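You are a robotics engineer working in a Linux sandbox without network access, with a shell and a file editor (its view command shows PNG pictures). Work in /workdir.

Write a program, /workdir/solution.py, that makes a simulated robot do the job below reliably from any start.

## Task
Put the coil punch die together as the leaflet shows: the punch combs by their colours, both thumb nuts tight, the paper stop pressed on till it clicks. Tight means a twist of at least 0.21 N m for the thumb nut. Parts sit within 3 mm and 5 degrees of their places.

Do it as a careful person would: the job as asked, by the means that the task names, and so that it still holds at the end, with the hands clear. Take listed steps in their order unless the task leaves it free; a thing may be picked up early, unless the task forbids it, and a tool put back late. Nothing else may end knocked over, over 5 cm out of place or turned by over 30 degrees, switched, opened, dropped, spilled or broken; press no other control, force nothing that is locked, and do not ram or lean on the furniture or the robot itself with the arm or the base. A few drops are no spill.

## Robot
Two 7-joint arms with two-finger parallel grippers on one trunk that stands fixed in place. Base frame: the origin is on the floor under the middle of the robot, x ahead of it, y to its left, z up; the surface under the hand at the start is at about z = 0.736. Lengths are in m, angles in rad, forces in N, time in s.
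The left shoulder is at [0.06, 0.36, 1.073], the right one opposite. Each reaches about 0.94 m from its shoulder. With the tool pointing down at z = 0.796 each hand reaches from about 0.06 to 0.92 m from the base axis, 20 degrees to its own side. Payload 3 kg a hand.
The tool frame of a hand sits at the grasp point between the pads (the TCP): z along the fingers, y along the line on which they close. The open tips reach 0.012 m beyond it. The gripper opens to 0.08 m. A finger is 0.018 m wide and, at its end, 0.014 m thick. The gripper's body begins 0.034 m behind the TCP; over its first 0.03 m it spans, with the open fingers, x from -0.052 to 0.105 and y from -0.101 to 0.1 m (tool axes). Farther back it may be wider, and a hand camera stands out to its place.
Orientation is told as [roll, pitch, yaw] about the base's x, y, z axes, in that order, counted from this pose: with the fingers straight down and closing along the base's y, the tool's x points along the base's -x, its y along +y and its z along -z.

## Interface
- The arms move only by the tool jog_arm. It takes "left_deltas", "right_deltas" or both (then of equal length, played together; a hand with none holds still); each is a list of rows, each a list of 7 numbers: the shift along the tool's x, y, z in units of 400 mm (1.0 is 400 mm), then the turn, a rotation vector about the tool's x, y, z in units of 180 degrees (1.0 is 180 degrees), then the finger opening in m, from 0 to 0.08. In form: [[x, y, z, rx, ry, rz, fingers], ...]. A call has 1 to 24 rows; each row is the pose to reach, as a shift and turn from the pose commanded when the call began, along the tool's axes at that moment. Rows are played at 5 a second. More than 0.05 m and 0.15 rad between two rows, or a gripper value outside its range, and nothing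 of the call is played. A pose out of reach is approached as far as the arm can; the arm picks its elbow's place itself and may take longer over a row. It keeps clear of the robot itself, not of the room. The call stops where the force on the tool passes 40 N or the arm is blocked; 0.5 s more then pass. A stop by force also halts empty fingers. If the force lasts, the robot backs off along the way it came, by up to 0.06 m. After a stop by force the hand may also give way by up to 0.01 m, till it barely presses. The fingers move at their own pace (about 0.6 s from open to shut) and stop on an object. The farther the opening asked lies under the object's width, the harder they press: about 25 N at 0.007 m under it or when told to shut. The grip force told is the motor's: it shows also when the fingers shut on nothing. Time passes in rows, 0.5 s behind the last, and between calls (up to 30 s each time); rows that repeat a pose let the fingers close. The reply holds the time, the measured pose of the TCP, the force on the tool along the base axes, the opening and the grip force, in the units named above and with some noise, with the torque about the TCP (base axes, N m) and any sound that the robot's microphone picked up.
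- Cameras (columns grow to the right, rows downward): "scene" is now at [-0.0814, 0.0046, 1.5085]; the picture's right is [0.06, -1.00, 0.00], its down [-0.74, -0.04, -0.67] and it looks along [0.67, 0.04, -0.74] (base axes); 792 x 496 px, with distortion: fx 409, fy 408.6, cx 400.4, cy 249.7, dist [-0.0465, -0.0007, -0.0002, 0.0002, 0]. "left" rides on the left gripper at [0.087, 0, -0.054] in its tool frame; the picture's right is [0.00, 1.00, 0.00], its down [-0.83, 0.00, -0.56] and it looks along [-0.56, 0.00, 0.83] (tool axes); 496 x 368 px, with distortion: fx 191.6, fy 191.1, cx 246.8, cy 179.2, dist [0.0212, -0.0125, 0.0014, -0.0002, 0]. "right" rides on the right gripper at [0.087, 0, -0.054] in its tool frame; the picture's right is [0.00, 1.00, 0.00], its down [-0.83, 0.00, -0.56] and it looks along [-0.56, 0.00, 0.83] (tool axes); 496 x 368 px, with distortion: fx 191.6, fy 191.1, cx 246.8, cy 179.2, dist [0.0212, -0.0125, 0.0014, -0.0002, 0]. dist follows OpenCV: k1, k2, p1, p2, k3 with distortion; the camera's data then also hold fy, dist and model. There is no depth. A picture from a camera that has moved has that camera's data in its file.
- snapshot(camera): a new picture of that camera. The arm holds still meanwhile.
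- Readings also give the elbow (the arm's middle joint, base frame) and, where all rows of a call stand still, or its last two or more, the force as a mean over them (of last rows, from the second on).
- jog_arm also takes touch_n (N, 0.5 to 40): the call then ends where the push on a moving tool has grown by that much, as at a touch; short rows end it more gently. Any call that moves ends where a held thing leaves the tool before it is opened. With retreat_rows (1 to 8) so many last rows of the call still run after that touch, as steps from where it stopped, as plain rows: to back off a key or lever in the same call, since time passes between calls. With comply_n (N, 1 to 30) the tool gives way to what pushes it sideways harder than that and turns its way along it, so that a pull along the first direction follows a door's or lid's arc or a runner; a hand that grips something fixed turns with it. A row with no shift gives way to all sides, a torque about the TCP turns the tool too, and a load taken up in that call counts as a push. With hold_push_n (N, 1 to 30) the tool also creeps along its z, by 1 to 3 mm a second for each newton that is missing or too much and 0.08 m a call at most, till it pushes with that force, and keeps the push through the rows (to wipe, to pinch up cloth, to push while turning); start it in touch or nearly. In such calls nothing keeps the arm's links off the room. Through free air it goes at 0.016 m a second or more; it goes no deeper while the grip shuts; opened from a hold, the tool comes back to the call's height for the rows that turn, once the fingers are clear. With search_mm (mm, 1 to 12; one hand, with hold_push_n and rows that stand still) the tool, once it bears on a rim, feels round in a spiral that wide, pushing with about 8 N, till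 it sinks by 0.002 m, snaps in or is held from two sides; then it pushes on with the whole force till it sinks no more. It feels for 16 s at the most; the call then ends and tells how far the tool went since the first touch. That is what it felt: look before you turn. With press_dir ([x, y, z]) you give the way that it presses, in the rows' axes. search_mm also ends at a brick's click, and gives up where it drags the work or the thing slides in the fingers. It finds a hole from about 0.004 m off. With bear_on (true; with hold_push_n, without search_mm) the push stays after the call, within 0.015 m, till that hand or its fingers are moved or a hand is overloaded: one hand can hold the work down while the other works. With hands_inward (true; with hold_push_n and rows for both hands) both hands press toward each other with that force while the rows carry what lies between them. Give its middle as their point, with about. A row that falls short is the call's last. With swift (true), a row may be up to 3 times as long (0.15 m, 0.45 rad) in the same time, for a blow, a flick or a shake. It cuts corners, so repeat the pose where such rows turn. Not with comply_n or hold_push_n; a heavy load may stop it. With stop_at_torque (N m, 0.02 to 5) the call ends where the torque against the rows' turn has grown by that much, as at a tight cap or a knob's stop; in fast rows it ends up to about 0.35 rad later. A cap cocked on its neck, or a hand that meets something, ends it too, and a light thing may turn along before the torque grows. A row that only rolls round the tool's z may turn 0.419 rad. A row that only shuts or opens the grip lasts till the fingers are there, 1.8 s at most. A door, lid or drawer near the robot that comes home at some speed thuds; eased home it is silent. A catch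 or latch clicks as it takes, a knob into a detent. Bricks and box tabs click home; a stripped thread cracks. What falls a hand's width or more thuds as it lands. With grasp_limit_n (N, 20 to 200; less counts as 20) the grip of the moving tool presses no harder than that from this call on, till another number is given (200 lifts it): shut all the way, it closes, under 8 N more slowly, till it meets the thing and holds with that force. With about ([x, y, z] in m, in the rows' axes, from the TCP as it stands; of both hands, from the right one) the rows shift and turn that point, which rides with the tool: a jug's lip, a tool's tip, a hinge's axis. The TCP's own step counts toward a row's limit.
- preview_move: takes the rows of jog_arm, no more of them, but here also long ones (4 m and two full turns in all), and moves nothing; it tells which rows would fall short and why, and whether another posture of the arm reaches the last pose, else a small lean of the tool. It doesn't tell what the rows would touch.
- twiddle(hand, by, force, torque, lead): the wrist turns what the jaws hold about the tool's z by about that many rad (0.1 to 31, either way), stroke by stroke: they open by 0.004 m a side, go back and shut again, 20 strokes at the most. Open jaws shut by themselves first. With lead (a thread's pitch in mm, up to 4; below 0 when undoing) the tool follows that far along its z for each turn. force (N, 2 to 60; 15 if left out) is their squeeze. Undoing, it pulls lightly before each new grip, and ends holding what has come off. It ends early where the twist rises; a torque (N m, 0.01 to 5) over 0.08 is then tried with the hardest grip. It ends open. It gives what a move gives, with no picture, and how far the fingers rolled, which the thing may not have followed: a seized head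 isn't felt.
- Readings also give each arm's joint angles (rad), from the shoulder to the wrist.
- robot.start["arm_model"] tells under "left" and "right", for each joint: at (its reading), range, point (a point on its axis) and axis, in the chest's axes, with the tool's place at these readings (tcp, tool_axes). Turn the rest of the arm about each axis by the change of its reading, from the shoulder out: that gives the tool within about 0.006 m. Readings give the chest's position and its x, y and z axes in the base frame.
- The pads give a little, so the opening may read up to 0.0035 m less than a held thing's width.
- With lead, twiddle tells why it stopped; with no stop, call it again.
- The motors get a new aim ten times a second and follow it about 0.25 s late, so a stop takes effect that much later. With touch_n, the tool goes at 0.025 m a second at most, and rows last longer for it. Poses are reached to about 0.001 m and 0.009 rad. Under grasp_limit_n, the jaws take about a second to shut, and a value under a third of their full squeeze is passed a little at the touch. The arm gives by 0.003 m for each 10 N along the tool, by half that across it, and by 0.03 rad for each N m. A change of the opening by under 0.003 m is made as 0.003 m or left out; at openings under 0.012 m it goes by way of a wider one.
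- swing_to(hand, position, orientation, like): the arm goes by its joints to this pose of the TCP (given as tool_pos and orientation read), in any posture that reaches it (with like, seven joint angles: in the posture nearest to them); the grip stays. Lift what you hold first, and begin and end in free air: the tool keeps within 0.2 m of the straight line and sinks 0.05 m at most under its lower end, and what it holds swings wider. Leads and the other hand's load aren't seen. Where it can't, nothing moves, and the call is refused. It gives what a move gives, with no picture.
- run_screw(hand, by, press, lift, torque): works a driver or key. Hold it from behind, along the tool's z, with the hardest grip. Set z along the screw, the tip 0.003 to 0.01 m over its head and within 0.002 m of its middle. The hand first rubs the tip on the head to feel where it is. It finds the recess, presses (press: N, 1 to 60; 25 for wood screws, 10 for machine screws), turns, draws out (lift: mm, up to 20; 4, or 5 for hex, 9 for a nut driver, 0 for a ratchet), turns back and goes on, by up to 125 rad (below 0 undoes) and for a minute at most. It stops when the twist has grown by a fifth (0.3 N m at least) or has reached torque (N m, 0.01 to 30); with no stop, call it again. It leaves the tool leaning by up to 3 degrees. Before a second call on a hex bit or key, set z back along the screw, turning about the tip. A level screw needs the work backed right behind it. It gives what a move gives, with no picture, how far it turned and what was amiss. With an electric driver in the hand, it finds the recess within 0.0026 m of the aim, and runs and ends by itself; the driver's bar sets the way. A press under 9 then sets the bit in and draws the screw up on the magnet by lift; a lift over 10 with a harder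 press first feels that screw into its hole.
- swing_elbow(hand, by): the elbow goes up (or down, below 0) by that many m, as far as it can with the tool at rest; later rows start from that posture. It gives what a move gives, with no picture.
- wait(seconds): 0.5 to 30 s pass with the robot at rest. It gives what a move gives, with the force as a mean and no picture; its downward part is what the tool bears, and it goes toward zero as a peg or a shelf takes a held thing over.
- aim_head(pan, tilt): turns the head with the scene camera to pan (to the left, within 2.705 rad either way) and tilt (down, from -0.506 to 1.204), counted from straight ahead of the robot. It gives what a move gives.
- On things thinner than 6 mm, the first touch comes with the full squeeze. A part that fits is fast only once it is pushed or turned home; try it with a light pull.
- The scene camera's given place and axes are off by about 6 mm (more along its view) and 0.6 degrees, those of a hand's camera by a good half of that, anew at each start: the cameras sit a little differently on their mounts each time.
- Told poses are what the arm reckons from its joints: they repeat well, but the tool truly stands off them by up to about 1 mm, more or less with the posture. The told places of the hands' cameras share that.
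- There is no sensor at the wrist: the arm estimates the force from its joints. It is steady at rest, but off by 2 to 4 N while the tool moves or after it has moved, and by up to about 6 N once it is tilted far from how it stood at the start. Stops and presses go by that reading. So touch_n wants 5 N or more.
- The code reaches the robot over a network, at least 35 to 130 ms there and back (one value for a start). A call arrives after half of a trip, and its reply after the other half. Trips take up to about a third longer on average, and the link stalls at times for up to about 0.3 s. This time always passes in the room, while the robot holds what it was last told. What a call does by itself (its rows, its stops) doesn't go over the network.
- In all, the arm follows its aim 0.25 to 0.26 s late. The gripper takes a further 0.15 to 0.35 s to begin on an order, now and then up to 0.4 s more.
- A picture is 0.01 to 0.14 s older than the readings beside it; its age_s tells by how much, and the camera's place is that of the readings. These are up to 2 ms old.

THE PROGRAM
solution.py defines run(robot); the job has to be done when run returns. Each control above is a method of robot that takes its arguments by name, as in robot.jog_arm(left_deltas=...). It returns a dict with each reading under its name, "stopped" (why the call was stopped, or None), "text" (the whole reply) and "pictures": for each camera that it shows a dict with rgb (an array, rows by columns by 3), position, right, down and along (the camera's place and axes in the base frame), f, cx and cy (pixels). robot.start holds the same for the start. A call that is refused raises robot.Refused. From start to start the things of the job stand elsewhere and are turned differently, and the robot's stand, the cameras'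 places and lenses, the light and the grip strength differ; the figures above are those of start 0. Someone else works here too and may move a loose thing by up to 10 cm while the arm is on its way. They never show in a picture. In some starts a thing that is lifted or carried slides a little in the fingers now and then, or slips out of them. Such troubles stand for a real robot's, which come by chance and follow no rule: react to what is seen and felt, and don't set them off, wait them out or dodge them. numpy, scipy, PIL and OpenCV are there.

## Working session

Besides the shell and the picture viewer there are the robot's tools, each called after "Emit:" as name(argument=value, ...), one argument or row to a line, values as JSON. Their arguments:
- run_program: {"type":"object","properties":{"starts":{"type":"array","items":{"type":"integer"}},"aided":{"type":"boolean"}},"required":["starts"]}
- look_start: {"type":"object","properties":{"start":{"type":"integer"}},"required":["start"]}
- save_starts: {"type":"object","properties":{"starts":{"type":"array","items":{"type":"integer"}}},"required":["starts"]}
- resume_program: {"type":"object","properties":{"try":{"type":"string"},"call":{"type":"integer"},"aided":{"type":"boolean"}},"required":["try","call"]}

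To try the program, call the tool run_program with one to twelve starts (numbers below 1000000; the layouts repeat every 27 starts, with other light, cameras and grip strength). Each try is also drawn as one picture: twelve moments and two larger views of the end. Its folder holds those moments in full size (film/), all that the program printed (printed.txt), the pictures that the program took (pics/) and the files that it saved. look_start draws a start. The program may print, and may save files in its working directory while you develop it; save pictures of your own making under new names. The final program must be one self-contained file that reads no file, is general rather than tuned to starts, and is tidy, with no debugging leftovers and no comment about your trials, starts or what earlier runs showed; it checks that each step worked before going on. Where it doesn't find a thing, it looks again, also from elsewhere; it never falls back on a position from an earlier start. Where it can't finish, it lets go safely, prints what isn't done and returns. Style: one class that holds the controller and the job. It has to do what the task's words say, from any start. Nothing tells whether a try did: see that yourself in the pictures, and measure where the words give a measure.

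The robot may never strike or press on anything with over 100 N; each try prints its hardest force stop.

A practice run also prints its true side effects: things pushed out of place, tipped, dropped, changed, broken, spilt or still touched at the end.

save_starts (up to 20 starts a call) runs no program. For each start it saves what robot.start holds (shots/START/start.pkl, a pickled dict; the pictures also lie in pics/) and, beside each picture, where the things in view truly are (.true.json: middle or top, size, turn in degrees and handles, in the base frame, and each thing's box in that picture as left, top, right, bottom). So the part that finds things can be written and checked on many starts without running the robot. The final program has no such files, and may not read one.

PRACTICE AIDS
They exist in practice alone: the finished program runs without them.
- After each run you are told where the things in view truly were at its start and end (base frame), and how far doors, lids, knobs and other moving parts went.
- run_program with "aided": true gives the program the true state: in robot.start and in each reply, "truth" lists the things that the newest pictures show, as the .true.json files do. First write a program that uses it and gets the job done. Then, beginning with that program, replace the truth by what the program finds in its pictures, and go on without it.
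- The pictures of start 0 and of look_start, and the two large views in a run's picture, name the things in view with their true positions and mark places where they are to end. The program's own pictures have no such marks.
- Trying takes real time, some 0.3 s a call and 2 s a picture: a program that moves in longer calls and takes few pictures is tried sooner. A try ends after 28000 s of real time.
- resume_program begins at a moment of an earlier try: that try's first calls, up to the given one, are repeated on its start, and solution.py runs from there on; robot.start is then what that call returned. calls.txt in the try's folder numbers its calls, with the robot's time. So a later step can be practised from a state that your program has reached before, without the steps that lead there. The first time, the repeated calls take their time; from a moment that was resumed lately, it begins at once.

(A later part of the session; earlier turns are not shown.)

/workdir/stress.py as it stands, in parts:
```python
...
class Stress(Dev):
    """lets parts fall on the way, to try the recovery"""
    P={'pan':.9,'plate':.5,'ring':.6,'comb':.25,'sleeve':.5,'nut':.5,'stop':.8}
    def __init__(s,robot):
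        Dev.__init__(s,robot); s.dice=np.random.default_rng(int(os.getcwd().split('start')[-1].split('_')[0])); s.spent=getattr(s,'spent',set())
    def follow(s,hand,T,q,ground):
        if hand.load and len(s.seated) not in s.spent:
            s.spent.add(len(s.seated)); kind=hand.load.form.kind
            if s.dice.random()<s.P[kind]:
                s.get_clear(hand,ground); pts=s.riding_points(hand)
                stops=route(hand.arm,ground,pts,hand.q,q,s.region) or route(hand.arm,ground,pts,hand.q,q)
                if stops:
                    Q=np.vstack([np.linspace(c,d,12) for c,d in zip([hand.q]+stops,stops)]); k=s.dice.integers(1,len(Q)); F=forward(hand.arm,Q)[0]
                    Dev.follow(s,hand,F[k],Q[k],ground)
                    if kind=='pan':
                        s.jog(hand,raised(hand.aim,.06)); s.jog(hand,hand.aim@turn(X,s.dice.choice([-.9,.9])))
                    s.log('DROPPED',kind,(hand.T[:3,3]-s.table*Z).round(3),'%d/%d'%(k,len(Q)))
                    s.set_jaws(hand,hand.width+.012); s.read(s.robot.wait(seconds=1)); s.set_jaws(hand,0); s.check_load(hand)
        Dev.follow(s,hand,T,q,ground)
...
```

```bash
cd /workdir && ls runs/033_start205/state_* runs/033_start200/state_* | sed 's/.*start//' | sort -t_ -k2 -n | tr '\n' ' '; cat devsol.py; cp devsol.py solution.py; sed -n 1,200p devrun.py | grep -n "states" 
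```

```text
205/state_85.pkl 205/state_86.pkl 200/state_93.pkl 200/state_94.pkl 205/state_97.pkl 200/state_105.pkl 205/state_105.pkl 205/state_117.pkl 200/state_128.pkl 205/state_142.pkl 205/state_145.pkl 200/state_161.pkl 205/state_167.pkl 200/state_185.pkl 205/state_194.pkl 200/state_198.pkl 205/state_221.pkl 200/state_224.pkl 205/state_224.pkl 200/state_237.pkl 205/state_244.pkl 200/state_262.pkl 200/state_265.pkl 205/state_276.pkl 200/state_281.pkl 200/state_301.pkl 205/state_302.pkl 205/state_305.pkl 205/state_325.pkl 200/state_329.pkl 205/state_354.pkl 200/state_360.pkl 200/state_363.pkl 205/state_381.pkl 200/state_384.pkl 205/state_384.pkl 205/state_403.pkl 200/state_412.pkl 200/state_438.pkl 200/state_441.pkl 200/state_466.pkl 200/state_500.pkl 205/state_521.pkl 200/state_526.pkl 200/state_529.pkl 205/state_529.pkl 205/state_542.pkl 200/state_551.pkl 200/state_577.pkl 200/state_590.pkl 200/state_620.pkl 200/state_645.pkl 200/state_648.pkl 200/state_666.pkl 200/state_686.pkl 200/state_697.pkl 200/state_710.pkl 200/state_730.pkl 205/state_857.pkl 205/state_858.pkl 200/state_1079.pkl 200/state_1106.pkl 200/state_1109.pkl 200/state_1134.pkl 200/state_1137.pkl 200/state_1158.pkl 205/state_1191.pkl 205/state_1192.pkl 200/state_1195.pkl 200/state_1259.pkl 200/state_1272.pkl 200/state_1330.pkl 200/state_1343.pkl 200/state_1405.pkl 200/state_1418.pkl 200/state_1476.pkl 200/state_1490.pkl 200/state_1518.pkl 200/state_1521.pkl 205/state_1531.pkl 205/state_1532.pkl 200/state_1546.pkl 200/state_1563.pkl 200/state_1580.pkl 200/state_1611.pkl 200/state_1635.pkl 200/state_1648.pkl 200/state_1709.pkl 200/state_1721.pkl 200/state_1736.pkl 200/state_1765.pkl 200/state_1823.pkl 200/state_1836.pkl 205/state_1858.pkl 205/state_1859.pkl 200/state_1864.pkl 200/state_1867.pkl 200/state_1868.pkl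 200/state_2152.pkl 200/state_2153.pkl 200/state_2450.pkl 200/state_2451.pkl 200/state_2750.pkl 200/state_2751.pkl exec(open('/workdir/devrun.py').read())
def run(robot):
    Dev(robot).assemble()
20:def statekey(r): return '/workdir/states/%.0f_%s.pkl'%(r['time_s'],'_'.join('%.0f'%(a*100) for a in (*r['left_tool_pos'],*r['right_tool_pos'])))
28:            f=min(glob.glob('/workdir/states/*.pkl'),key=lambda f:(np.abs(v(f)-v(statekey(robot.start))).sum(),-os.path.getmtime(f)))
```

Emit:
resume_program(
  try="033_start205",
  call=403,
  aided=true,
)

```text
start 205: the program ran to its end; ended at 1975 s after 715 calls; force stops 0; side effects: none; picture: runs/034_start205/film.png
truly, at the start (base frame, m): die shoe middle [0.633, 0.188, 0.791], turned -59.0 degrees; chip pan middle [0.454, 0.202, 0.743], turned 58.0 degrees; die plate middle [0.527, 0.456, 0.761], turned -94.0 degrees; guide plate middle [0.607, 0.45, 0.762], turned -94.0 degrees; top bar middle [0.772, 0.492, 0.747], turned -146.0 degrees; punch comb middle [0.712, 0.028, 0.755], turned -51.0 degrees; punch comb middle [0.614, -0.063, 0.752], turned 2.0 degrees; punch comb middle [0.627, -0.262, 0.757], turned -64.0 degrees; punch comb middle [0.712, -0.164, 0.756], turned -55.0 degrees; punch comb middle [0.681, -0.095, 0.752], turned -164.0 degrees; spacer ring middle [0.57, -0.017, 0.757], turned -94.0 degrees; pillar sleeve middle [0.486, 0.077, 0.745], turned -25.0 degrees; spacer ring middle [0.47, -0.078, 0.752], turned -102.0 degrees; pillar sleeve middle [0.382, -0.047, 0.745], turned -18.0 degrees; thumb nut middle [0.475, -0.161, 0.753], turned -87.0 degrees; thumb nut middle [0.616, -0.145, 0.753], turned 3.0 degrees
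truly, at the end (base frame, m): die shoe middle [0.632, 0.188, 0.791], turned -59.0 degrees; chip pan middle [0.643, 0.194, 0.759], turned 121.0 degrees; die plate middle [0.642, 0.194, 0.775], turned -59.0 degrees; guide plate middle [0.643, 0.194, 0.792], turned 121.0 degrees; top bar middle [0.643, 0.195, 0.825], turned 121.0 degrees; punch comb middle [0.668, 0.152, 0.798], turned -59.0 degrees; punch comb middle [0.63, 0.215, 0.797], turned 121.0 degrees; punch comb middle [0.642, 0.194, 0.796], turned -59.0 degrees; punch comb middle [0.655, 0.173, 0.797], turned 121.0 degrees; punch comb middle [0.617, 0.237, 0.798], turned -59.0 degrees; pillar sleeve middle [0.686, 0.122, 0.809], turned -16.0 degrees; spacer ring middle [0.599, 0.268, 0.783], turned -95.0 degrees; pillar sleeve middle [0.598, 0.267, 0.809], turned -14.0 degrees; thumb nut middle [0.687, 0.122, 0.84], turned -92.0 degrees; thumb nut middle [0.599, 0.267, 0.84], turned 16.0 degrees; paper stop middle [0.569, 0.234, 0.77], turned -179.0 degrees
The thumb nut stood a twist of 0.56 N m.
The thumb nut stood a twist of 0.44 N m.
The die is put together.
```

```bash
cd /workdir && ./lg 034_start205 | head -32 | cut -c1-150; ./sm 034
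```

```text
 404 629 0 HUNT plate [0.638 0.362 0.842]
 420 650 3 found plate gold v80-83 [0.644 0.372 0.038] 0.59
 430 665 6 found plate gold v84-86 [0.647 0.36 0.036] 0.53
 430 665 6 found plate gold v84-86 [0.647 0.36 0.036] 0.53
 431 669 10 PLAN plate gold left > spot [0.45 0.13] z0 c2.3/4.3 w12 lean 10>-27 drop 0
 434 677 10 pick v87 [0.2 0.1 0.2] [-0.2 0.4 0.] 0.86 86.00
 437 682 10 down [-0.4 -0.1 -0.2] F1 w36.1 
 443 688 10 load v89 [-0. 0.1 -0.2] [0. 0.2 0.] r0.82 0.01 0.01 0.82 0.85
 443 688 11 route n4 in 0.09(0.27,0.09) top 0.23 
 450 698 11 load v90 [0. -0. 0.1] [-0. -0.1 0.1] r0.86 0.12 0.10 0.86 0.88
 452 702 11 down [-0.4 0.1 6.2] F-1 w12.0 STOP
 467 722 13 found plate gold v91-93 [0.459 0.11 0.006] 0.91
 467 722 13 found plate gold v91-93 [0.459 0.11 0.006] 0.91
 468 725 14 PLAN plate gold left > seat c3.3/3.3 w36 lean -15>-15 drop 0
 471 729 14 pick v94 [-0.2 0.2 0.4] [0.2 0.1 -0.] 0.88 300.00
 474 734 14 down [0.1 -0.1 -0.2] F0 w60.0 
 480 740 15 load v96 [0.4 -0. 0.] [0. -0.1 0.1] r0.73 0.26 0.26 0.73 0.73
 481 742 15 route n3 in 0.11(0.11,0.26) top 0.19 
 487 748 15 load v97 [0. -0.1 -0.2] [0. 0. 0.] r0.65 0.04 0.05 0.65 0.65
 487 748 15 die v97 [-0.1 -0.1 -0.] [0. -0. 0.1] r0.38 65.00 0.38 0.45
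 489 753 15 down [0.1 0.4 -0.1] F-2 w35.7 
 491 760 15 down [0.2 -0. 0.1] F-1 w35.7 
 496 765 15 seat v98 [0.2 0.3 0.1] [-0.1 0.2 0.1] r0.67
 512 786 16 found comb yellow v99-101 [0.614 -0.075 0.018] 0.65
 512 786 16 found comb yellow v99-101 [0.614 -0.075 0.018] 0.65
 523 799 17 found comb red v102-104 [0.627 -0.262 0.035] 0.68
 524 801 23 PLAN comb blue left > seat c0.6/0.6 w16 lean -0>0 drop 0
 527 810 23 pick v105 [-0.3 0.2 0.2] [0.8 -0.4 0.2] 0.79 76.00
 530 815 23 down [-0.1 -0.6 0.1] F1 w39.8 
 536 821 23 load v107 [0.2 0.2 -0.1] [-0.2 1.2 0.] r0.54 0.01 0.01 0.54 0.51
 537 822 23 route n3 in 0.30(0.32,0.30) top 0.19 
 543 829 23 load v108 [0.2 0.3 -0.2] [-0.1 0.2 0.] r0.63 0.09 0.12 0.63 0.52
== 034_start205 plans 15
 404 629 0 HUNT plate [0.638 0.362 0.842]
1118 1975 93 END []
```

Emit:
resume_program(
  try="033_start200",
  call=730,
  aided=true,
)

```text
start 200: the program ran to its end; ended at 2360 s after 661 calls; force stops 0; side effects: none; picture: runs/035_start200/film.png
truly, at the start (base frame, m): die shoe middle [0.658, 0.111, 0.787], turned -86.0 degrees; chip pan middle [0.516, 0.169, 0.74], turned 80.0 degrees; die plate middle [0.5, 0.401, 0.758], turned -85.0 degrees; guide plate middle [0.579, 0.408, 0.759], turned -85.0 degrees; top bar middle [0.652, 0.419, 0.759], turned -81.0 degrees; punch comb middle [0.751, 0.031, 0.751], turned -148.0 degrees; punch comb middle [0.784, -0.136, 0.752], turned 140.0 degrees; punch comb middle [0.671, -0.222, 0.749], turned 72.0 degrees; punch comb middle [0.689, -0.165, 0.767], turned 144.0 degrees; punch comb middle [0.795, -0.088, 0.751], turned -5.0 degrees; spacer ring middle [0.532, -0.07, 0.751], turned -84.0 degrees; pillar sleeve middle [0.826, -0.205, 0.741], turned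 -175.0 degrees; spacer ring middle [0.673, -0.067, 0.744], turned -68.0 degrees; pillar sleeve middle [0.414, 0.095, 0.741], turned -20.0 degrees; thumb nut middle [0.67, -0.118, 0.75], turned -90.0 degrees; thumb nut middle [0.567, -0.147, 0.75], turned -68.0 degrees
truly, at the end (base frame, m): die shoe middle [0.657, 0.111, 0.787], turned -86.0 degrees; chip pan middle [0.67, 0.112, 0.756], turned 93.0 degrees; die plate middle [0.669, 0.111, 0.772], turned -86.0 degrees; guide plate middle [0.669, 0.111, 0.789], turned -86.0 degrees; top bar middle [0.67, 0.112, 0.821], turned -86.0 degrees; punch comb middle [0.672, 0.062, 0.794], turned 94.0 degrees; punch comb middle [0.671, 0.087, 0.793], turned 94.0 degrees; punch comb middle [0.669, 0.111, 0.792], turned 94.0 degrees; punch comb middle [0.668, 0.136, 0.793], turned 94.0 degrees; punch comb middle [0.666, 0.161, 0.794], turned 94.0 degrees; pillar sleeve middle [0.675, 0.026, 0.805], turned -145.0 degrees; spacer ring middle [0.664, 0.197, 0.78], turned 174.0 degrees; pillar sleeve middle [0.664, 0.197, 0.805], turned -36.0 degrees; thumb nut middle [0.664, 0.196, 0.836], turned -87.0 degrees; thumb nut middle [0.675, 0.027, 0.836], turned -119.0 degrees; paper stop middle [0.622, 0.181, 0.767], turned -161.0 degrees
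Setback with the sleeve: the part is not where it was
The thumb nut stood a twist of 0.53 N m.
The thumb nut stood a twist of 0.53 N m.
The die is put together.
```

```bash
cd /workdir && ./lg 035_start200 | head -12 | cut -c1-150; ./sm 035; for s in 190 194 196 200 203 212; do echo == $s; ./lg 033_start$s | grep -E "pan" | cut -c1-130 | head -24; done
```

```text
 731 1110 0 HUNT comb [0.672 0.087 0.891]
 749 1134 6 found comb yellow v139-142 [0.672 0.095 0.082] 0.29
 760 1150 6 found comb yellow v143-145 [0.671 0.087 0.074] 0.73
 762 1153 11 PLAN comb blue right > seat c0.7/0.7 w16 lean -11>-10 drop 0
 770 1169 11 pick v146 [-0.2 -0.2 0.] [0.8 -0.2 0.8] 0.75 80.00
 773 1174 11 down [-0.3 0.4 0.] F2 w40.0 
 779 1179 11 load v148 [0.1 0.6 -0.5] [-0.3 1.1 0.1] r0.55 0.15 0.17 0.55 0.47
 779 1179 11 route n2 in 0.22(0.22,0.29) top 0.16 
 784 1185 11 load v149 [0. -0. 0.1] [-0. 0.1 -0.1] r0.51 -0.03 0.00 0.51 0.37
 784 1185 11 die v149 [0.5 -0.6 -0.4] [0.1 0. 0.] r0.67 252.50 0.67 0.78
 786 1190 11 down [-0.4 0.2 4.7] F1 w15.6 STOP
 787 1194 11 <jog_arm>  [-0.0013, -0.0014, -0.0209] /  it sank and bears again, or is held from two sides (M)
== 035_start200 plans 12
 731 1110 0 HUNT comb [0.672 0.087 0.891]
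1027 1552 40 SETBACK the part is not where it was
1040 1568 42 HUNT sleeve [0.414 0.095 0.741]
1391 2360 62 END []
== 190
 91 128 21 found pan orange v1-19 [0.555 0.135 0.009] 0.58
 104 195 82 found pan orange v20-22 [0.555 0.135 0.009] 0.59
 104 195 82 found pan orange v20-22 [0.555 0.135 0.009] 0.59
 105 197 83 PLAN pan orange left > seat c2.1/2.1 w26 lean 26>25 drop 0
 125 225 83 DROPPED pan [0.558 0.138 0.126] 2/48
 129 230 83 HUNT pan [0.558 0.138 0.856]
 149 257 84 found pan orange v26-29 [0.559 0.138 0.01] 0.70
 159 269 85 found pan orange v30-32 [0.559 0.137 0.01] 0.77
 160 270 85 PLAN pan orange left > seat c2.0/2.0 w26 lean 15>15 drop 0
== 194
 97 147 21 found pan orange v1-19 [0.595 0.017 0.008] 0.59
 109 214 73 found pan orange v20-22 [0.595 0.017 0.01] 0.72
 110 215 73 PLAN pan orange left > seat c2.2/2.2 w26 lean 20>20 drop 0
 129 246 74 DROPPED pan [0.643 0.018 0.172] 9/36
 133 251 74 HUNT pan [0.643 0.018 0.911]
 150 275 75 found pan orange v26-29 [0.607 0.002 0.01] 0.71
 160 288 76 found pan orange v30-32 [0.607 0.001 0.009] 0.83
 161 290 76 PLAN pan orange right > seat c2.5/2.5 w26 lean 25>25 drop 0
== 196
 84 127 18 found pan orange v1-19 [0.792 0.091 0.011] 0.67
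 104 207 69 found pan orange v20-22 [0.793 0.092 0.01] 0.65
 104 207 69 found pan orange v20-22 [0.793 0.092 0.01] 0.65
 105 209 69 PLAN pan orange left > seat c2.7/2.7 w26 lean 20>20 drop 0
 126 238 70 found pan orange v24-26 [0.814 0.015 0.009] 0.70
 126 238 70 found pan orange v24-26 [0.814 0.015 0.009] 0.70
 127 240 81 SLIDE pan 0 [-0.057 -0.02 0.] 2.396757679068104
 161 295 83 found pan orange v28-30 [0.758 -0.005 0.009] 0.61
 161 295 83 found pan orange v28-30 [0.758 -0.005 0.009] 0.61
 162 297 83 PLAN pan orange right > seat c2.2/2.2 w26 lean 25>25 drop 0
 183 329 84 DROPPED pan [0.723 0.017 0.21] 17/48
 187 334 84 HUNT pan [0.723 0.018 0.958]
 208 366 88 found pan orange v34-37 [0.804 0.01 0.009] 0.49
 218 381 88 found pan orange v38-40 [0.804 0.01 0.009] 0.71
 219 382 102 SLIDE pan 0 [-0.035 -0.019 0.] 2.6052691375105637
 249 434 103 found pan orange v42-44 [0.769 -0.009 0.009] 0.69
 250 436 112 PLAN pan orange right > spot [0.51 -0.17] z0 c1.7/9.1 w26 lean -30>60 drop 0
 291 503 116 found pan orange v49-51
 291 503 116 found pan orange v49-51 [0.51 -0.172 0.067] 0.53
 292 506 121 PLAN pan orange right > spot [0.63 -0.05] z1 c1.2/4.2 w26 lean 75>-15 drop 0
 329 561 123 found pan orange v56-58 [0.625 -0.055 0.01] 0.67
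 330 562 123 PLAN pan orange right > seat c1.8/1.8 w26 lean 20>20 drop 0
== 200
 92 127 20 found pan orange v1-19 [0.516 0.17 0.01] 0.75
 104 194 72 found pan orange v20-22 [0.516 0.169 0.01] 0.72
 105 195 72 PLAN pan orange left > seat c1.9/1.9 w26 lean 20>20 drop 0
 124 221 73 DROPPED pan [0.517 0.174 0.148] 12/48
 128 226 73 HUNT pan [0.517 0.174 0.879]
 146 249 74 found pan orange v26-29 [0.537 0.182 0.009] 0.60
 160 269 75 found pan orange v30-32 [0.537 0.182 0.009] 0.63
 160 269 75 found pan orange v30-32 [0.537 0.182 0.009] 0.63
 161 271 92 PLAN pan orange right > spot [0.47 -0.15] z0 c1.8/9.6 w26 lean -20>70 drop 0
 197 334 95 found pan orange v37-39
 197 334 95 found pan orange v37-39 [0.465 -0.151 0.066] 0.60
 198 337 102 PLAN pan orange right > spot [0.47 0.13] z1 c1.3/4.6 w26 lean 60>-30 drop 0
 236 394 103 found pan orange v44-46 [0.465 0.131 0.01] 0.75
 237 395 104 PLAN pan orange left > seat c2.2/2.2 w26 lean 20>20 drop 0
== 203
 87 125 22 found pan orange v1-19 [0.495 0.19 0.01] 0.83
 99 190 86 found pan orange v20-22 [0.494 0.189 0.009] 0.77
 100 192 87 PLAN pan orange left > seat c2.2/2.2 w26 lean 20>20 drop 0
 120 222 87 DROPPED pan [0.652 0.144 0.218] 22/24
 124 227 87 HUNT pan [0.652 0.144 0.966]
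 142 250 90 found pan orange v26-29 [0.719 0.132 0.022] 0.60
 153 267 91 found pan orange v30-32 [0.718 0.133 0.022] 0.77
 154 268 108 PLAN pan orange left > spot [0.47 -0.12] z0 c2.2/11.3 w17 lean 10>85 drop 0
 192 338 109 found pan orange v37-39 [0.464 -0.123 0.066] 0.68
 193 339 116 PLAN pan orange right > spot [0.52 0.17] z1 c1.2/5.9 w26 lean 75>-15 drop 0
 233 400 118 found pan orange v44-46 [0.514 0.164 0.009] 0.77
 234 401 134 PLAN pan orange right > spot [0.47 -0.12] z0 c1.7/10.9 w26 lean -15>75 drop 0
 270 468 137 found pan orange v51-53
 270 468 137 found pan orange v51-53 [0.465 -0.125 0.067] 0.59
 271 471 144 PLAN pan orange right > spot [0.52 0.17] z1 c1.3/6.0 w26 lean 60>-30 drop 0
 309 529 145 found pan orange v58-60 [0.515 0.166 0.009] 0.78
 310 530 152 PLAN pan orange left > seat c3.6/3.6 w26 lean 25>25 drop 0
== 212
 88 130 22 found pan orange v1-19 [0.482 0.008 0.01] 0.85
 100 196 71 found pan orange v20-22 [0.482 0.008 0.009] 0.78
 101 198 72 PLAN pan orange left > seat c1.8/1.8 w26 lean 20>20 drop 0
 121 227 73 DROPPED pan [0.611 0.04 0.222] 19/24
 125 233 73 HUNT pan [0.612 0.04 0.959]
 142 255 74 found pan orange v26-29 [0.647 0.076 0.027] 0.60
 153 269 75 found pan orange v30-32 [0.647 0.075 0.028] 0.60
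 153 269 75 found pan orange v30-32 [0.647 0.075 0.028] 0.60
 154 271 82 PLAN pan orange left > seat c3.3/3.3 w26 lean 31>25 drop 0
```

```bash
cd /workdir
./lg 033_start196 | awk '$1>=438 && $1<=495' | grep -v route | cut -c1-150; ./lg 033_start194 | awk '$1>=1127' | grep -v route | cut -c1-150
```

```text
 438 722 133 DROPPED ring [0.694 0.074 0.185] 24/36
 441 726 133 SETBACK the part has slipped out of the jaws
 442 727 133 HUNT ring [0.694 0.074 0.932]
 462 756 136 found ring gold v77-80 [0.693 0.067 0.05] 0.54 [0.527 0.044 0.052] 0.24
 472 771 136 found ring gold v81-83 [0.694 0.068 0.049] 0.57
 472 771 136 found ring gold v81-83 [0.694 0.068 0.049] 0.57
 473 772 455 SETBACK no hand can take hold of the part
 484 815 456 found ring gold v84-86 [0.694 0.067 0.049] 0.60
 484 815 456 found ring gold v84-86 [0.694 0.067 0.049] 0.60
 486 818 456 PLAN plate gold left > seat c0.9/0.9 w36 lean 10>10 drop 0
 489 822 456 pick v87 [-0.5 -0.3 0.3] [-0.2 -0.6 -0.] 0.90 298.00
 492 828 457 down [0.1 0. -0.4] F0 w59.9 
1127 2027 195 DROPPED stop [0.553 -0.082 0.045] 20/24
1130 2031 195 SETBACK the part has slipped out of the jaws
1131 2032 195 HUNT stop [0.553 -0.082 0.784]
1146 2053 197 found stop white v190-193 [0.586 -0.05 0.011] 0.63
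1156 2067 197 found stop white v194-196 [0.586 -0.05 0.012] 0.62
1156 2067 197 found stop white v194-196 [0.586 -0.05 0.012] 0.62
1157 2068 202 PLAN stop white right > spot [0.55 -0.08] z1 c1.5/4.4 w20 lean -31>60 drop 0
1161 2077 202 pick v197 [0.4 0.3 0.] [0.5 0.4 -0.7] 0.66 79.50
1164 2082 202 down [-0.1 -0.3 -0.1] F0 w44.6 
1170 2088 202 load v199 [1.1 0.1 -0.5] [0. 0.6 0.1] r0.67 0.23 0.23 0.67 0.75
1176 2097 202 load v200 [-0.4 0. 0.2] [0. -0.3 0.] r0.75 0.13 0.37 0.75 0.91
1178 2101 202 down [-0.1 0.2 5.8] F0 w19.8 STOP
1193 2120 203 found stop white v201-203 [0.549 -0.086 0.021] 0.66
1194 2122 206 PLAN stop white right > seat c1.3/1.3 w20 lean 11>10 drop 0
1197 2128 206 pick v204 [-0.2 0.1 0.] [0.1 0. 0.1] 0.61 81.25
1200 2134 206 down [0.2 -0.2 0.2] F0 w43.8 
1206 2139 206 load v206 [0.2 -0.1 -0.2] [0.1 -2.3 0.] r0.62 0.13 0.20 0.62 0.60
1206 2139 206 SETBACK the part cannot be put there as it is held
1208 2145 206 down [0.5 -0.7 21.5] F2 w19.8 STOP
1223 2163 207 found stop white v207-209 [0.549 -0.086 0.02] 0.67
1224 2164 210 PLAN stop white right > seat c2.2/2.2 w20 lean 1>0 drop 0
1227 2171 210 pick v210 [0.1 0.2 0.1] [0.4 -0.8 0.2] 0.50 83.00
1230 2176 210 down [-0.2 0.6 0.] F-1 w43.8 
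1236 2182 210 load v212 [-0.4 0. 0.] [-0. 0.6 0.] r0.61 0.25 0.24 0.61 0.61
1242 2192 210 load v213 [0. 0. 0.] [0. 0. 0.] r0.00 -0.61 0.14 0.00 0.24
1242 2192 210 die v213 [0.1 -0.1 0.] [0. 0. 0.] r0.38 304.75 0.38 0.38
1244 2196 210 down [-0.4 -0.1 0.2] F-0 w20.0 
1245 2198 210 down [-0.3 0. 0.9] F1 w20.0 
1253 2209 211 pick v214 [0. 0. 0.] [0. 0. 0.] 0.00 0.00
1253 2209 211 SETBACK the part is not where it was
1267 2227 211 found stop white v215-217 [0.762 -0.064 0.037] 0.73
1273 2234 211 pick v218 [0. 0. 0.] [0. 0. 0.] 0.00 0.00
1276 2240 211 down [0.2 0.1 -0.1] F-0 w0.0 
1277 2242 211 down [0.6 -0.1 2.3] F2 w0.0 
1280 2244 211 bear [-1.9 -0.4 8.9] [0.8 0.5 5.8] [0.763 -0.064 0.807]
1283 2248 212 seat v219 [0. 0. 0.] [0. 0. 0.] r0.00
1300 2270 214 found shoe green v220-223 [0.724 0.006 -0.] 0.35
1316 2298 215 seat v224 [-0.2 -0.1 0.2] [0.9 -0.2 0.1] r0.64
1319 2304 215 END []
```

```bash
cd /workdir && python build.py && cp final.py old/final_pre036.py && sed -i "s/P={'pan':.9,'plate':.5,'ring':.6,'comb':.25,'sleeve':.5,'nut':.5,'stop':.8}/P={'pan':.3,'plate':.7,'ring':.4,'comb':.4,'sleeve':.6,'nut':.5,'stop':.6}/" stress.py && cp stress.py solution.py
```

```text
2329 lines; long: []
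unknown attrs set()
unused []
```

Emit:
run_program(
  starts=[216,218,219,222,225,228,233,241],
  aided=true,
)

```text
start 216: the program ran to its end; ended at 2067 s after 1144 calls; force stops 0; side effects: none; picture: runs/036_start216/film.png
truly, at the start (base frame, m): die shoe middle [0.639, -0.027, 0.792], turned -2.0 degrees; chip pan middle [0.654, 0.091, 0.745], turned -29.0 degrees; die plate middle [0.566, 0.336, 0.763], turned -96.0 degrees; guide plate middle [0.489, 0.344, 0.747], turned -84.0 degrees; top bar middle [0.702, 0.174, 0.742], turned 168.0 degrees; punch comb middle [0.635, -0.146, 0.754], turned -36.0 degrees; punch comb middle [0.665, -0.241, 0.772], turned -96.0 degrees; punch comb middle [0.584, -0.342, 0.755], turned 29.0 degrees; punch comb middle [0.61, -0.28, 0.754], turned -175.0 degrees; punch comb middle [0.634, -0.184, 0.754], turned 97.0 degrees; spacer ring middle [0.565, -0.135, 0.749], turned -84.0 degrees; pillar sleeve middle [0.506, -0.21, 0.756], turned 66.0 degrees; spacer ring middle [0.568, -0.212, 0.749], turned -96.0 degrees; pillar sleeve middle [0.792, -0.329, 0.746], turned 1.0 degrees; thumb nut middle [0.561, -0.259, 0.755], turned -78.0 degrees; thumb nut middle [0.494, -0.293, 0.755], turned -155.0 degrees
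truly, at the end (base frame, m): die shoe middle [0.639, -0.027, 0.792], turned -2.0 degrees; die plate middle [0.639, -0.015, 0.777], turned -2.0 degrees; guide plate middle [0.639, -0.015, 0.793], turned -2.0 degrees; top bar middle [0.639, -0.015, 0.826], turned 178.0 degrees; pillar sleeve middle [0.554, -0.012, 0.81], turned 53.0 degrees; thumb nut middle [0.554, -0.012, 0.841], turned -37.0 degrees; thumb nut middle [0.724, -0.018, 0.841], turned 174.0 degrees; paper stop middle [0.565, -0.055, 0.772], turned 141.0 degrees; binding disc middle [0.624, 0.628, 0.762], turned -96.0 degrees; binding disc middle [0.629, 0.673, 0.762], turned -96.0 degrees; binding disc middle [0.633, 0.719, 0.762], turned -96.0 degrees
The die is put together.

start 218: the program ran to its end; ended at 3591 s after 2358 calls; force stops 0; side effects: die punch on the floor; picture: runs/036_start218/film.png
truly, at the start (base frame, m): die shoe middle [0.74, 0.168, 0.794], turned -124.0 degrees; chip pan middle [0.576, 0.197, 0.746], turned 109.0 degrees; die plate middle [0.618, 0.435, 0.764], turned -83.0 degrees; guide plate middle [0.696, 0.449, 0.765], turned -81.0 degrees; top bar middle [0.777, 0.454, 0.765], turned -83.0 degrees; punch comb middle [0.861, 0.009, 0.755], turned -38.0 degrees; punch comb middle [0.803, -0.077, 0.755], turned 28.0 degrees; punch comb middle [0.821, -0.196, 0.755], turned -177.0 degrees; punch comb middle [0.693, -0.071, 0.755], turned 93.0 degrees; punch comb middle [0.87, -0.078, 0.755], turned 117.0 degrees; spacer ring middle [0.748, -0.022, 0.76], turned -83.0 degrees; pillar sleeve middle [0.687, 0.033, 0.748], turned 12.0 degrees; spacer ring middle [0.75, -0.131, 0.75], turned -77.0 degrees; pillar sleeve middle [0.572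, 0.057, 0.748], turned 163.0 degrees; thumb nut middle [0.684, -0.172, 0.756], turned -120.0 degrees; thumb nut middle [0.744, -0.229, 0.756], turned 166.0 degrees
truly, at the end (base frame, m): die shoe middle [0.74, 0.168, 0.794], turned -124.0 degrees; chip pan middle [0.75, 0.162, 0.762], turned 57.0 degrees; die plate middle [0.75, 0.161, 0.778], turned -124.0 degrees; guide plate middle [0.75, 0.161, 0.795], turned 56.0 degrees; top bar middle [0.776, 0.454, 0.765], turned -82.0 degrees; punch comb middle [0.778, 0.203, 0.801], turned 57.0 degrees; punch comb middle [0.436, -0.753, 0.009], turned -68.0 degrees; punch comb middle [0.75, 0.161, 0.799], turned 55.0 degrees; punch comb middle [0.764, 0.182, 0.8], turned 56.0 degrees; punch comb middle [0.722, 0.12, 0.801], turned -124.0 degrees; spacer ring middle [0.797, 0.231, 0.786], turned -42.0 degrees; pillar sleeve middle [0.585, 0.116, 0.748], turned 45.0 degrees; pillar sleeve middle [0.572, 0.057, 0.748], turned 163.0 degrees; thumb nut middle [0.684, -0.172, 0.756], turned -120.0 degrees; thumb nut middle [0.744, -0.229, 0.756], turned 166.0 degrees; paper stop middle [0.601, -0.161, 0.748], turned 70.0 degrees
Not done: yellow comb, sleeve, sleeve, top bar, thumb nut, thumb nut, paper stop

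start 219: the program ran to its end; ended at 2889 s after 1705 calls; force stops 1, the hardest at 40 N; side effects: none; picture: runs/036_start219/film.png
truly, at the start (base frame, m): die shoe middle [0.581, 0.055, 0.794], turned 164.0 degrees; chip pan middle [0.45, 0.273, 0.746], turned 68.0 degrees; die plate middle [0.558, 0.37, 0.764], turned -90.0 degrees; guide plate middle [0.706, 0.389, 0.753], turned -179.0 degrees; top bar middle [0.796, 0.213, 0.743], turned 95.0 degrees; punch comb middle [0.773, -0.032, 0.758], turned -84.0 degrees; punch comb middle [0.776, -0.239, 0.755], turned -154.0 degrees; punch comb middle [0.809, -0.338, 0.76], turned -77.0 degrees; punch comb middle [0.819, -0.252, 0.759], turned -18.0 degrees; punch comb middle [0.782, -0.162, 0.758], turned -79.0 degrees; spacer ring middle [0.602, -0.117, 0.75], turned -113.0 degrees; pillar sleeve middle [0.657, 0.194, 0.748], turned 32.0 degrees; spacer ring middle [0.644, -0.202, 0.75], turned -82.0 degrees; pillar sleeve middle [0.712, -0.339, 0.748], turned 137.0 degrees; thumb nut middle [0.593, -0.17, 0.756], turned -151.0 degrees; thumb nut middle [0.659, -0.315, 0.756], turned 90.0 degrees
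truly, at the end (base frame, m): die shoe middle [0.581, 0.056, 0.794], turned 164.0 degrees; chip pan middle [0.578, 0.044, 0.762], turned -16.0 degrees; die plate middle [0.577, 0.044, 0.778], turned -16.0 degrees; guide plate middle [0.578, 0.044, 0.795], turned 164.0 degrees; top bar middle [0.578, 0.044, 0.828], turned -16.0 degrees; punch comb middle [0.625, 0.03, 0.8], turned -16.0 degrees; punch comb middle [0.554, 0.051, 0.799], turned 164.0 degrees; punch comb middle [0.577, 0.044, 0.798], turned 164.0 degrees; punch comb middle [0.602, 0.037, 0.799], turned -16.0 degrees; pillar sleeve middle [0.66, 0.021, 0.811], turned -175.0 degrees; thumb nut middle [0.66, 0.021, 0.843], turned -127.0 degrees; thumb nut middle [0.496, 0.067, 0.843], turned 90.0 degrees; paper stop middle [0.659, 0.065, 0.773], turned -140.0 degrees; binding disc middle [0.566, 0.662, 0.763], turned -87.0 degrees; binding disc middle [0.564, 0.708, 0.763], turned -87.0 degrees; binding disc middle [0.562, 0.754, 0.763], turned -87.0 degrees
The die is put together.

start 222: the program ran to its end; ended at 4219 s after 2708 calls; force stops 0; side effects: die sleeve on the floor; picture: runs/036_start222/film.png
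truly, at the start (base frame, m): die shoe middle [0.779, -0.048, 0.805], turned -9.0 degrees; chip pan middle [0.588, 0.077, 0.758], turned 104.0 degrees; die plate middle [0.706, 0.26, 0.776], turned -95.0 degrees; guide plate middle [0.817, 0.254, 0.777], turned -96.0 degrees; top bar middle [0.933, 0.314, 0.76], turned -88.0 degrees; punch comb middle [0.868, -0.183, 0.769], turned 135.0 degrees; punch comb middle [0.833, -0.322, 0.767], turned 177.0 degrees; punch comb middle [0.833, -0.388, 0.767], turned -67.0 degrees; punch comb middle [0.875, -0.373, 0.77], turned 51.0 degrees; punch comb middle [0.758, -0.288, 0.767], turned 73.0 degrees; spacer ring middle [0.736, -0.213, 0.772], turned -95.0 degrees; pillar sleeve middle [0.659, -0.455, 0.76], turned -6.0 degrees; spacer ring middle [0.7, -0.319, 0.762], turned -78.0 degrees; pillar sleeve middle [0.635, -0.206, 0.769], turned 27.0 degrees; thumb nut middle [0.682, -0.252, 0.768], turned -96.0 degrees; thumb nut middle [0.754, -0.396, 0.768], turned -137.0 degrees
truly, at the end (base frame, m): die shoe middle [0.703, -0.043, 0.805], turned 1.0 degrees; die plate middle [0.703, -0.031, 0.79], turned -179.0 degrees; guide plate middle [0.703, -0.031, 0.807], turned 1.0 degrees; top bar middle [0.933, 0.314, 0.76], turned -88.0 degrees; punch comb middle [0.654, -0.031, 0.812], turned 1.0 degrees; punch comb middle [0.728, -0.031, 0.811], turned 1.0 degrees; punch comb middle [0.703, -0.031, 0.81], turned 0.0 degrees; punch comb middle [0.679, -0.031, 0.811], turned 1.0 degrees; punch comb middle [0.753, -0.03, 0.812], turned 1.0 degrees; pillar sleeve middle [0.574, 0.121, 0.02], turned 55.0 degrees; pillar sleeve middle [0.618, -0.032, 0.823], turned -177.0 degrees; thumb nut middle [0.682, -0.252, 0.768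], turned -96.0 degrees; thumb nut middle [0.754, -0.396, 0.768], turned -137.0 degrees; paper stop middle [0.755, -0.343, 0.779], turned -72.0 degrees
Not done: sleeve, top bar, thumb nut, thumb nut, paper stop

start 225: the program ran to its end; ended at 3989 s after 2637 calls; force stops 0; side effects: die sleeve on the floor; picture: runs/036_start225/film.png
truly, at the start (base frame, m): die shoe middle [0.688, 0.107, 0.788], turned -93.0 degrees; chip pan middle [0.849, 0.225, 0.74], turned 85.0 degrees; die plate middle [0.633, 0.376, 0.758], turned -97.0 degrees; guide plate middle [0.785, 0.12, 0.737], turned -94.0 degrees; top bar middle [0.751, 0.395, 0.759], turned -93.0 degrees; punch comb middle [0.813, -0.097, 0.752], turned -120.0 degrees; punch comb middle [0.688, -0.226, 0.749], turned 107.0 degrees; punch comb middle [0.663, -0.349, 0.739], turned -100.0 degrees; punch comb middle [0.793, -0.265, 0.753], turned -49.0 degrees; punch comb middle [0.703, -0.123, 0.749], turned 22.0 degrees; spacer ring middle [0.592, -0.118, 0.744], turned -81.0 degrees; pillar sleeve middle [0.483, -0.309, 0.742], turned 52.0 degrees; spacer ring middle [0.623, -0.173, 0.744], turned -67.0 degrees; pillar sleeve middle [0.514, -0.047, 0.742], turned -121.0 degrees; thumb nut middle [0.65, -0.252, 0.75], turned 106.0 degrees; thumb nut middle [0.655, -0.322, 0.75], turned 69.0 degrees
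truly, at the end (base frame, m): die shoe middle [0.688, 0.107, 0.788], turned -93.0 degrees; chip pan middle [0.7, 0.106, 0.756], turned -92.0 degrees; die plate middle [0.701, 0.107, 0.772], turned 88.0 degrees; guide plate middle [0.701, 0.107, 0.789], turned -93.0 degrees; top bar middle [0.751, 0.395, 0.759], turned -93.0 degrees; punch comb middle [0.703, 0.156, 0.795], turned 88.0 degrees; punch comb middle [0.702, 0.131, 0.794], turned -92.0 degrees; punch comb middle [0.701, 0.106, 0.793], turned -92.0 degrees; punch comb middle [0.7, 0.082, 0.794], turned -93.0 degrees; punch comb middle [0.698, 0.057, 0.795], turned 88.0 degrees; pillar sleeve middle [0.697, 0.021, 0.806], turned -17.0 degrees; thumb nut middle [0.65, -0.252, 0.75], turned 106.0 degrees; thumb nut middle [0.655, -0.322, 0.75], turned 67.0 degrees; paper stop middle [0.592, -0.252, 0.752], turned -70.0 degrees
Not done: sleeve, top bar, thumb nut, thumb nut, paper stop

start 228: the program ran to its end; ended at 2224 s after 1306 calls; force stops 0; side effects: none; picture: runs/036_start228/film.png
truly, at the start (base frame, m): die shoe middle [0.631, 0.236, 0.804], turned -159.0 degrees; chip pan middle [0.448, 0.131, 0.756], turned -106.0 degrees; die plate middle [0.516, 0.481, 0.774], turned -84.0 degrees; guide plate middle [0.607, 0.492, 0.775], turned -83.0 degrees; top bar middle [0.731, 0.573, 0.76], turned 84.0 degrees; punch comb middle [0.781, 0.072, 0.755], turned 104.0 degrees; punch comb middle [0.588, -0.038, 0.765], turned -174.0 degrees; punch comb middle [0.698, -0.209, 0.758], turned -25.0 degrees; punch comb middle [0.804, -0.112, 0.769], turned 88.0 degrees; punch comb middle [0.75, -0.019, 0.778], turned -84.0 degrees; spacer ring middle [0.674, 0.021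, 0.76], turned -52.0 degrees; pillar sleeve middle [0.501, -0.132, 0.758], turned 106.0 degrees; spacer ring middle [0.626, 0.016, 0.765], turned -78.0 degrees; pillar sleeve middle [0.577, 0.119, 0.758], turned 95.0 degrees; thumb nut middle [0.605, -0.104, 0.766], turned 67.0 degrees; thumb nut middle [0.698, -0.15, 0.766], turned -86.0 degrees
truly, at the end (base frame, m): die shoe middle [0.631, 0.236, 0.804], turned -159.0 degrees; die plate middle [0.635, 0.225, 0.788], turned -159.0 degrees; guide plate middle [0.635, 0.224, 0.805], turned 21.0 degrees; top bar middle [0.635, 0.224, 0.838], turned -159.0 degrees; pillar sleeve middle [0.556, 0.194, 0.822], turned 130.0 degrees; thumb nut middle [0.714, 0.255, 0.853], turned 99.0 degrees; thumb nut middle [0.556, 0.194, 0.853], turned -54.0 degrees; paper stop middle [0.687, 0.291, 0.783], turned 93.0 degrees; binding disc middle [0.513, 0.778, 0.774], turned -84.0 degrees; binding disc middle [0.507, 0.824, 0.774], turned -84.0 degrees; binding disc middle [0.502, 0.87, 0.774], turned -84.0 degrees
The die is put together.

start 233: the program ran to its end; ended at 2817 s after 1590 calls; force stops 0; side effects: none; picture: runs/036_start233/film.png
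truly, at the start (base frame, m): die shoe middle [0.671, 0.082, 0.797], turned -151.0 degrees; chip pan middle [0.491, -0.028, 0.749], turned 89.0 degrees; die plate middle [0.572, 0.336, 0.767], turned -90.0 degrees; guide plate middle [0.499, 0.28, 0.746], turned -91.0 degrees; top bar middle [0.732, 0.337, 0.768], turned -90.0 degrees; punch comb middle [0.788, -0.129, 0.761], turned -160.0 degrees; punch comb middle [0.701, -0.15, 0.758], turned -176.0 degrees; punch comb middle [0.689, -0.291, 0.758], turned -66.0 degrees; punch comb middle [0.731, -0.276, 0.777], turned -90.0 degrees; punch comb middle [0.805, -0.184, 0.761], turned -121.0 degrees; spacer ring middle [0.649, -0.154, 0.753], turned -96.0 degrees; pillar sleeve middle [0.598, -0.386, 0.751], turned 1.0 degrees; spacer ring middle [0.579, -0.139, 0.759], turned -116.0 degrees; pillar sleeve middle [0.832, -0.255, 0.751], turned 105.0 degrees; thumb nut middle [0.599, -0.197, 0.759], turned -112.0 degrees; thumb nut middle [0.612, -0.295, 0.759], turned 77.0 degrees
truly, at the end (base frame, m): die shoe middle [0.671, 0.082, 0.797], turned -152.0 degrees; chip pan middle [0.677, 0.072, 0.765], turned -152.0 degrees; die plate middle [0.677, 0.072, 0.781], turned -152.0 degrees; guide plate middle [0.677, 0.072, 0.798], turned -152.0 degrees; top bar middle [0.676, 0.071, 0.831], turned -152.0 degrees; punch comb middle [0.72, 0.095, 0.804], turned -151.0 degrees; punch comb middle [0.655, 0.06, 0.803], turned -152.0 degrees; punch comb middle [0.677, 0.072, 0.802], turned -152.0 degrees; punch comb middle [0.699, 0.083, 0.803], turned -151.0 degrees; punch comb middle [0.633, 0.048, 0.804], turned 28.0 degrees; spacer ring middle [0.602, 0.031, 0.789], turned -87.0 degrees; pillar sleeve middle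 [0.601, 0.032, 0.815], turned -166.0 degrees; spacer ring middle [0.751, 0.112, 0.789], turned 72.0 degrees; pillar sleeve middle [0.751, 0.112, 0.815], turned 92.0 degrees; thumb nut middle [0.751, 0.112, 0.846], turned 59.0 degrees; thumb nut middle [0.602, 0.031, 0.846], turned 76.0 degrees
The die is put together.

start 241: the program ran to its end; ended at 2270 s after 1351 calls; force stops 0; side effects: none; picture: runs/036_start241/film.png
truly, at the start (base frame, m): die shoe middle [0.775, 0.124, 0.805], turned 88.0 degrees; chip pan middle [0.565, 0.12, 0.758], turned 131.0 degrees; die plate middle [0.682, 0.406, 0.776], turned -95.0 degrees; guide plate middle [0.741, 0.398, 0.777], turned -95.0 degrees; top bar middle [0.82, 0.391, 0.777], turned -95.0 degrees; punch comb middle [0.778, -0.029, 0.769], turned 143.0 degrees; punch comb middle [0.797, -0.158, 0.767], turned 27.0 degrees; punch comb middle [0.784, -0.232, 0.781], turned -82.0 degrees; punch comb middle [0.838, -0.219, 0.77], turned 120.0 degrees; punch comb middle [0.732, -0.138, 0.767], turned -70.0 degrees; spacer ring middle [0.644, -0.089, 0.762], turned -76.0 degrees; pillar sleeve middle [0.851, -0.032, 0.759], turned 87.0 degrees; spacer ring middle [0.642, -0.146, 0.762], turned -85.0 degrees; pillar sleeve middle [0.548, -0.296, 0.763], turned -118.0 degrees; thumb nut middle [0.711, -0.228, 0.768], turned -105.0 degrees; thumb nut middle [0.656, -0.239, 0.768], turned 161.0 degrees
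truly, at the end (base frame, m): die shoe middle [0.751, 0.118, 0.805], turned 74.0 degrees; chip pan middle [0.74, 0.121, 0.774], turned 74.0 degrees; die plate middle [0.74, 0.121, 0.79], turned -105.0 degrees; guide plate middle [0.74, 0.121, 0.806], turned -105.0 degrees; top bar middle [0.74, 0.121, 0.839], turned -105.0 degrees; punch comb middle [0.753, 0.169, 0.812], turned -105.0 degrees; punch comb middle [0.746, 0.145, 0.811], turned 74.0 degrees; punch comb middle [0.74, 0.121, 0.81], turned -105.0 degrees; punch comb middle [0.733, 0.097, 0.811], turned -106.0 degrees; punch comb middle [0.727, 0.073, 0.812], turned 74.0 degrees; pillar sleeve middle [0.763, 0.203, 0.823], turned 49.0 degrees; pillar sleeve middle [0.717, 0.039, 0.823], turned 89.0 degrees; thumb nut middle [0.762, 0.203, 0.854], turned -110.0 degrees; thumb nut middle [0.717, 0.039, 0.854], turned 154.0 degrees; paper stop middle [0.762, 0.039, 0.785], turned -136.0 degrees
The die is put together.
```

```bash
cd /workdir && for s in 216 218 219 222 225 228 233 241; do echo == $s; ./lg 036_start$s | grep -E "DROPPED|SETBACK|REFUSED|left the tool|passed its limit|SLIDE" | grep -v "has slipped" | cut -c1-110 | cut -d' ' -f1,2,5- | head -24 | tr '\n' ';' ; echo; done
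```

```text
== 216
 184 DROPPED ring [0.6 -0.178 0.076] 4/24; 384 DROPPED comb [0.608 -0.112 0.113] 29/48; 464 SETBACK the fingers met something; 492 SLIDE comb 0 [-0.011 -0.023 0.] 1.5809318865869468; 539 DROPPED comb [0.49 0.195 0.042] 46/48; 644 SETBACK the part is not where it was; 866 DROPPED nut [0.593 -0.183 0.092] 9/24;1007 1857 stop [0.528 -0.126 0.116] 27/36;1073 1960 the part is not where it was;
== 218
 262 DROPPED plate [0.722 0.273 0.108] 7/12; 368 <swing_to> heard: thud / stopped (right hand): the held thing left the tool (M); 488 <swing_to> stopped (left hand): the held thing left the tool (M); 562 <swing_to> stopped (right hand): the held thing left the tool (M); 827 <swing_to> stopped (left hand): the held thing left the tool (M);1086 1668 comb 0 [0.021 -0.013 0.] 2.737142573760126;1141 1758 comb 0 [-0.009 0.023 0.] 3.4396134051400677;1186 1851 the jaws did not close on the part;1203 1875 comb 0 [-0.016 0.019 0.] 3.148344140473883;1249 1967 heard: thud / stopped (left hand): the held thing left the tool (M);1312 2065 the part does not go home;1426 2234 the part is not to be seen;1650 2562 the part is not to be seen;1886 2905 the part is not to be seen;2121 3248 the part is not to be seen;
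== 219
 114 <jog_arm>  the held thing left the tool (M); 183 SETBACK the part does not go home; 225 SETBACK the part is not where it was; 280 DROPPED plate [0.576 0.276 0.085] 7/24; 342 SETBACK the part does not go home; 454 <swing_to> stopped (right hand): the held thing left the tool (M); 512 <jog_arm> stops so far: 1, the hardest at 40 N /  the force on the tool passed its limit at 40 N ; 532 SLIDE plate 0.0356 [-0.013 -0.008 0.] 1.449296045264837; 636 DROPPED comb [0.553 0.052 0.167] 33/48; 734 SETBACK the part does not go home; 820 DROPPED comb [0.451 0.208 0.041] 7/36; 931 DROPPED comb [0.482 0.211 0.037] 47/48;1067 1686 the part is not where it was;1098 1728 sleeve [0.546 0.103 0.152] 17/36;1175 1834 plate 0 [-0.003 0.04 0.] 1.5253824300507544;1229 1909 plate [0.58 0.044 0.188] 12/24;1275 1969 nut [0.675 -0.258 0.07] 2/12;1430 2342 nut [0.603 -0.155 0.064] 1/12;1641 2795 the part is not where it was;
== 222
 400 <swing_to> stopped (right hand): the held thing left the tool (M); 534 SETBACK the part is not where it was; 663 DROPPED comb [0.715 -0.048 0.119] 27/48; 696 SLIDE comb 0 [-0.011 -0.039 0.] 1.5245248653265056; 770 <jog_arm>  the held thing left the tool (M); 848 <swing_to> heard: thud / stopped (right hand): the held thing left the tool (M); 938 DROPPED sleeve [0.614 -0.029 0.186] 35/48;1226 1969 the part is not where it was;1269 2033 the part is not to be seen;1490 2370 the jaws did not close on the part;1801 2843 the part is not to be seen;2098 3297 the part is not to be seen;2411 3764 the part is not to be seen;
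== 225
 108 SLIDE pan 0 [-0.02 0.014 0.] 1.9046868262170054; 184 DROPPED plate [0.666 0.266 0.128] 9/36; 264 DROPPED ring [0.698 0.02 0.146] 35/36; 411 DROPPED comb [0.812 -0.1 0.088] 6/36; 495 DROPPED comb [0.697 0.091 0.198] 44/60; 830 DROPPED comb [0.809 -0.083 0.139] 12/48; 913 DROPPED sleeve [0.571 -0.161 0.082] 7/24;1227 1852 the part is not to be seen;1569 2366 the part is not to be seen;1929 2909 the part is not to be seen;2279 3435 the part is not to be seen;
== 228
 145 DROPPED plate [0.576 0.352 0.124] 11/36; 188 <jog_arm>  the held thing left the tool (M); 267 DROPPED ring [0.558 0.192 0.185] 12/24; 383 DROPPED plate [0.635 0.224 0.159] 32/36; 468 DROPPED comb [0.736 0.102 0.131] 5/12; 598 SETBACK the red comb is not home yet; 767 DROPPED comb [0.68 0.046 0.1] 21/48; 896 DROPPED sleeve [0.633 0.093 0.107] 14/24; 981 DROPPED sleeve [0.694 0.212 0.164] 37/60;
== 233
 127 DROPPED pan [0.492 -0.023 0.14] 3/36; 333 <jog_arm>  the held thing left the tool (M); 414 DROPPED plate [0.671 0.069 0.167] 18/24; 463 DROPPED ring [0.61 -0.023 0.143] 16/36; 570 SLIDE plate 0 [-0.008 -0.013 0.] 1.5195194770283929; 616 DROPPED plate [0.677 0.072 0.189] 24/36; 667 DROPPED comb [0.805 -0.185 0.097] 9/24; 890 <swing_to> heard: thud / stopped (right hand): the held thing left the tool (M); 976 DROPPED sleeve [0.601 0.028 0.19] 23/36;1055 1617 plate [0.677 0.072 0.185] 11/24;1212 2027 nut [0.734 0.068 0.134] 20/24;1266 2114 heard: thud / stopped (right hand): the held thing left the tool (M);1323 2203  the held thing left the tool (M);1506 2687 stop [0.455 -0.223 0.063] 2/48;
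== 241
 141 DROPPED pan [0.562 0.122 0.128] 5/36; 202 SETBACK the part does not go home; 356 DROPPED ring [0.713 0.029 0.173] 21/36; 444 DROPPED plate [0.74 0.397 0.153] 12/24; 613 DROPPED comb [0.76 0.024 0.138] 17/24;1132 1961 stop [0.699 -0.073 0.133] 6/24;1264 2140 the part cannot be put there as it is held;
```

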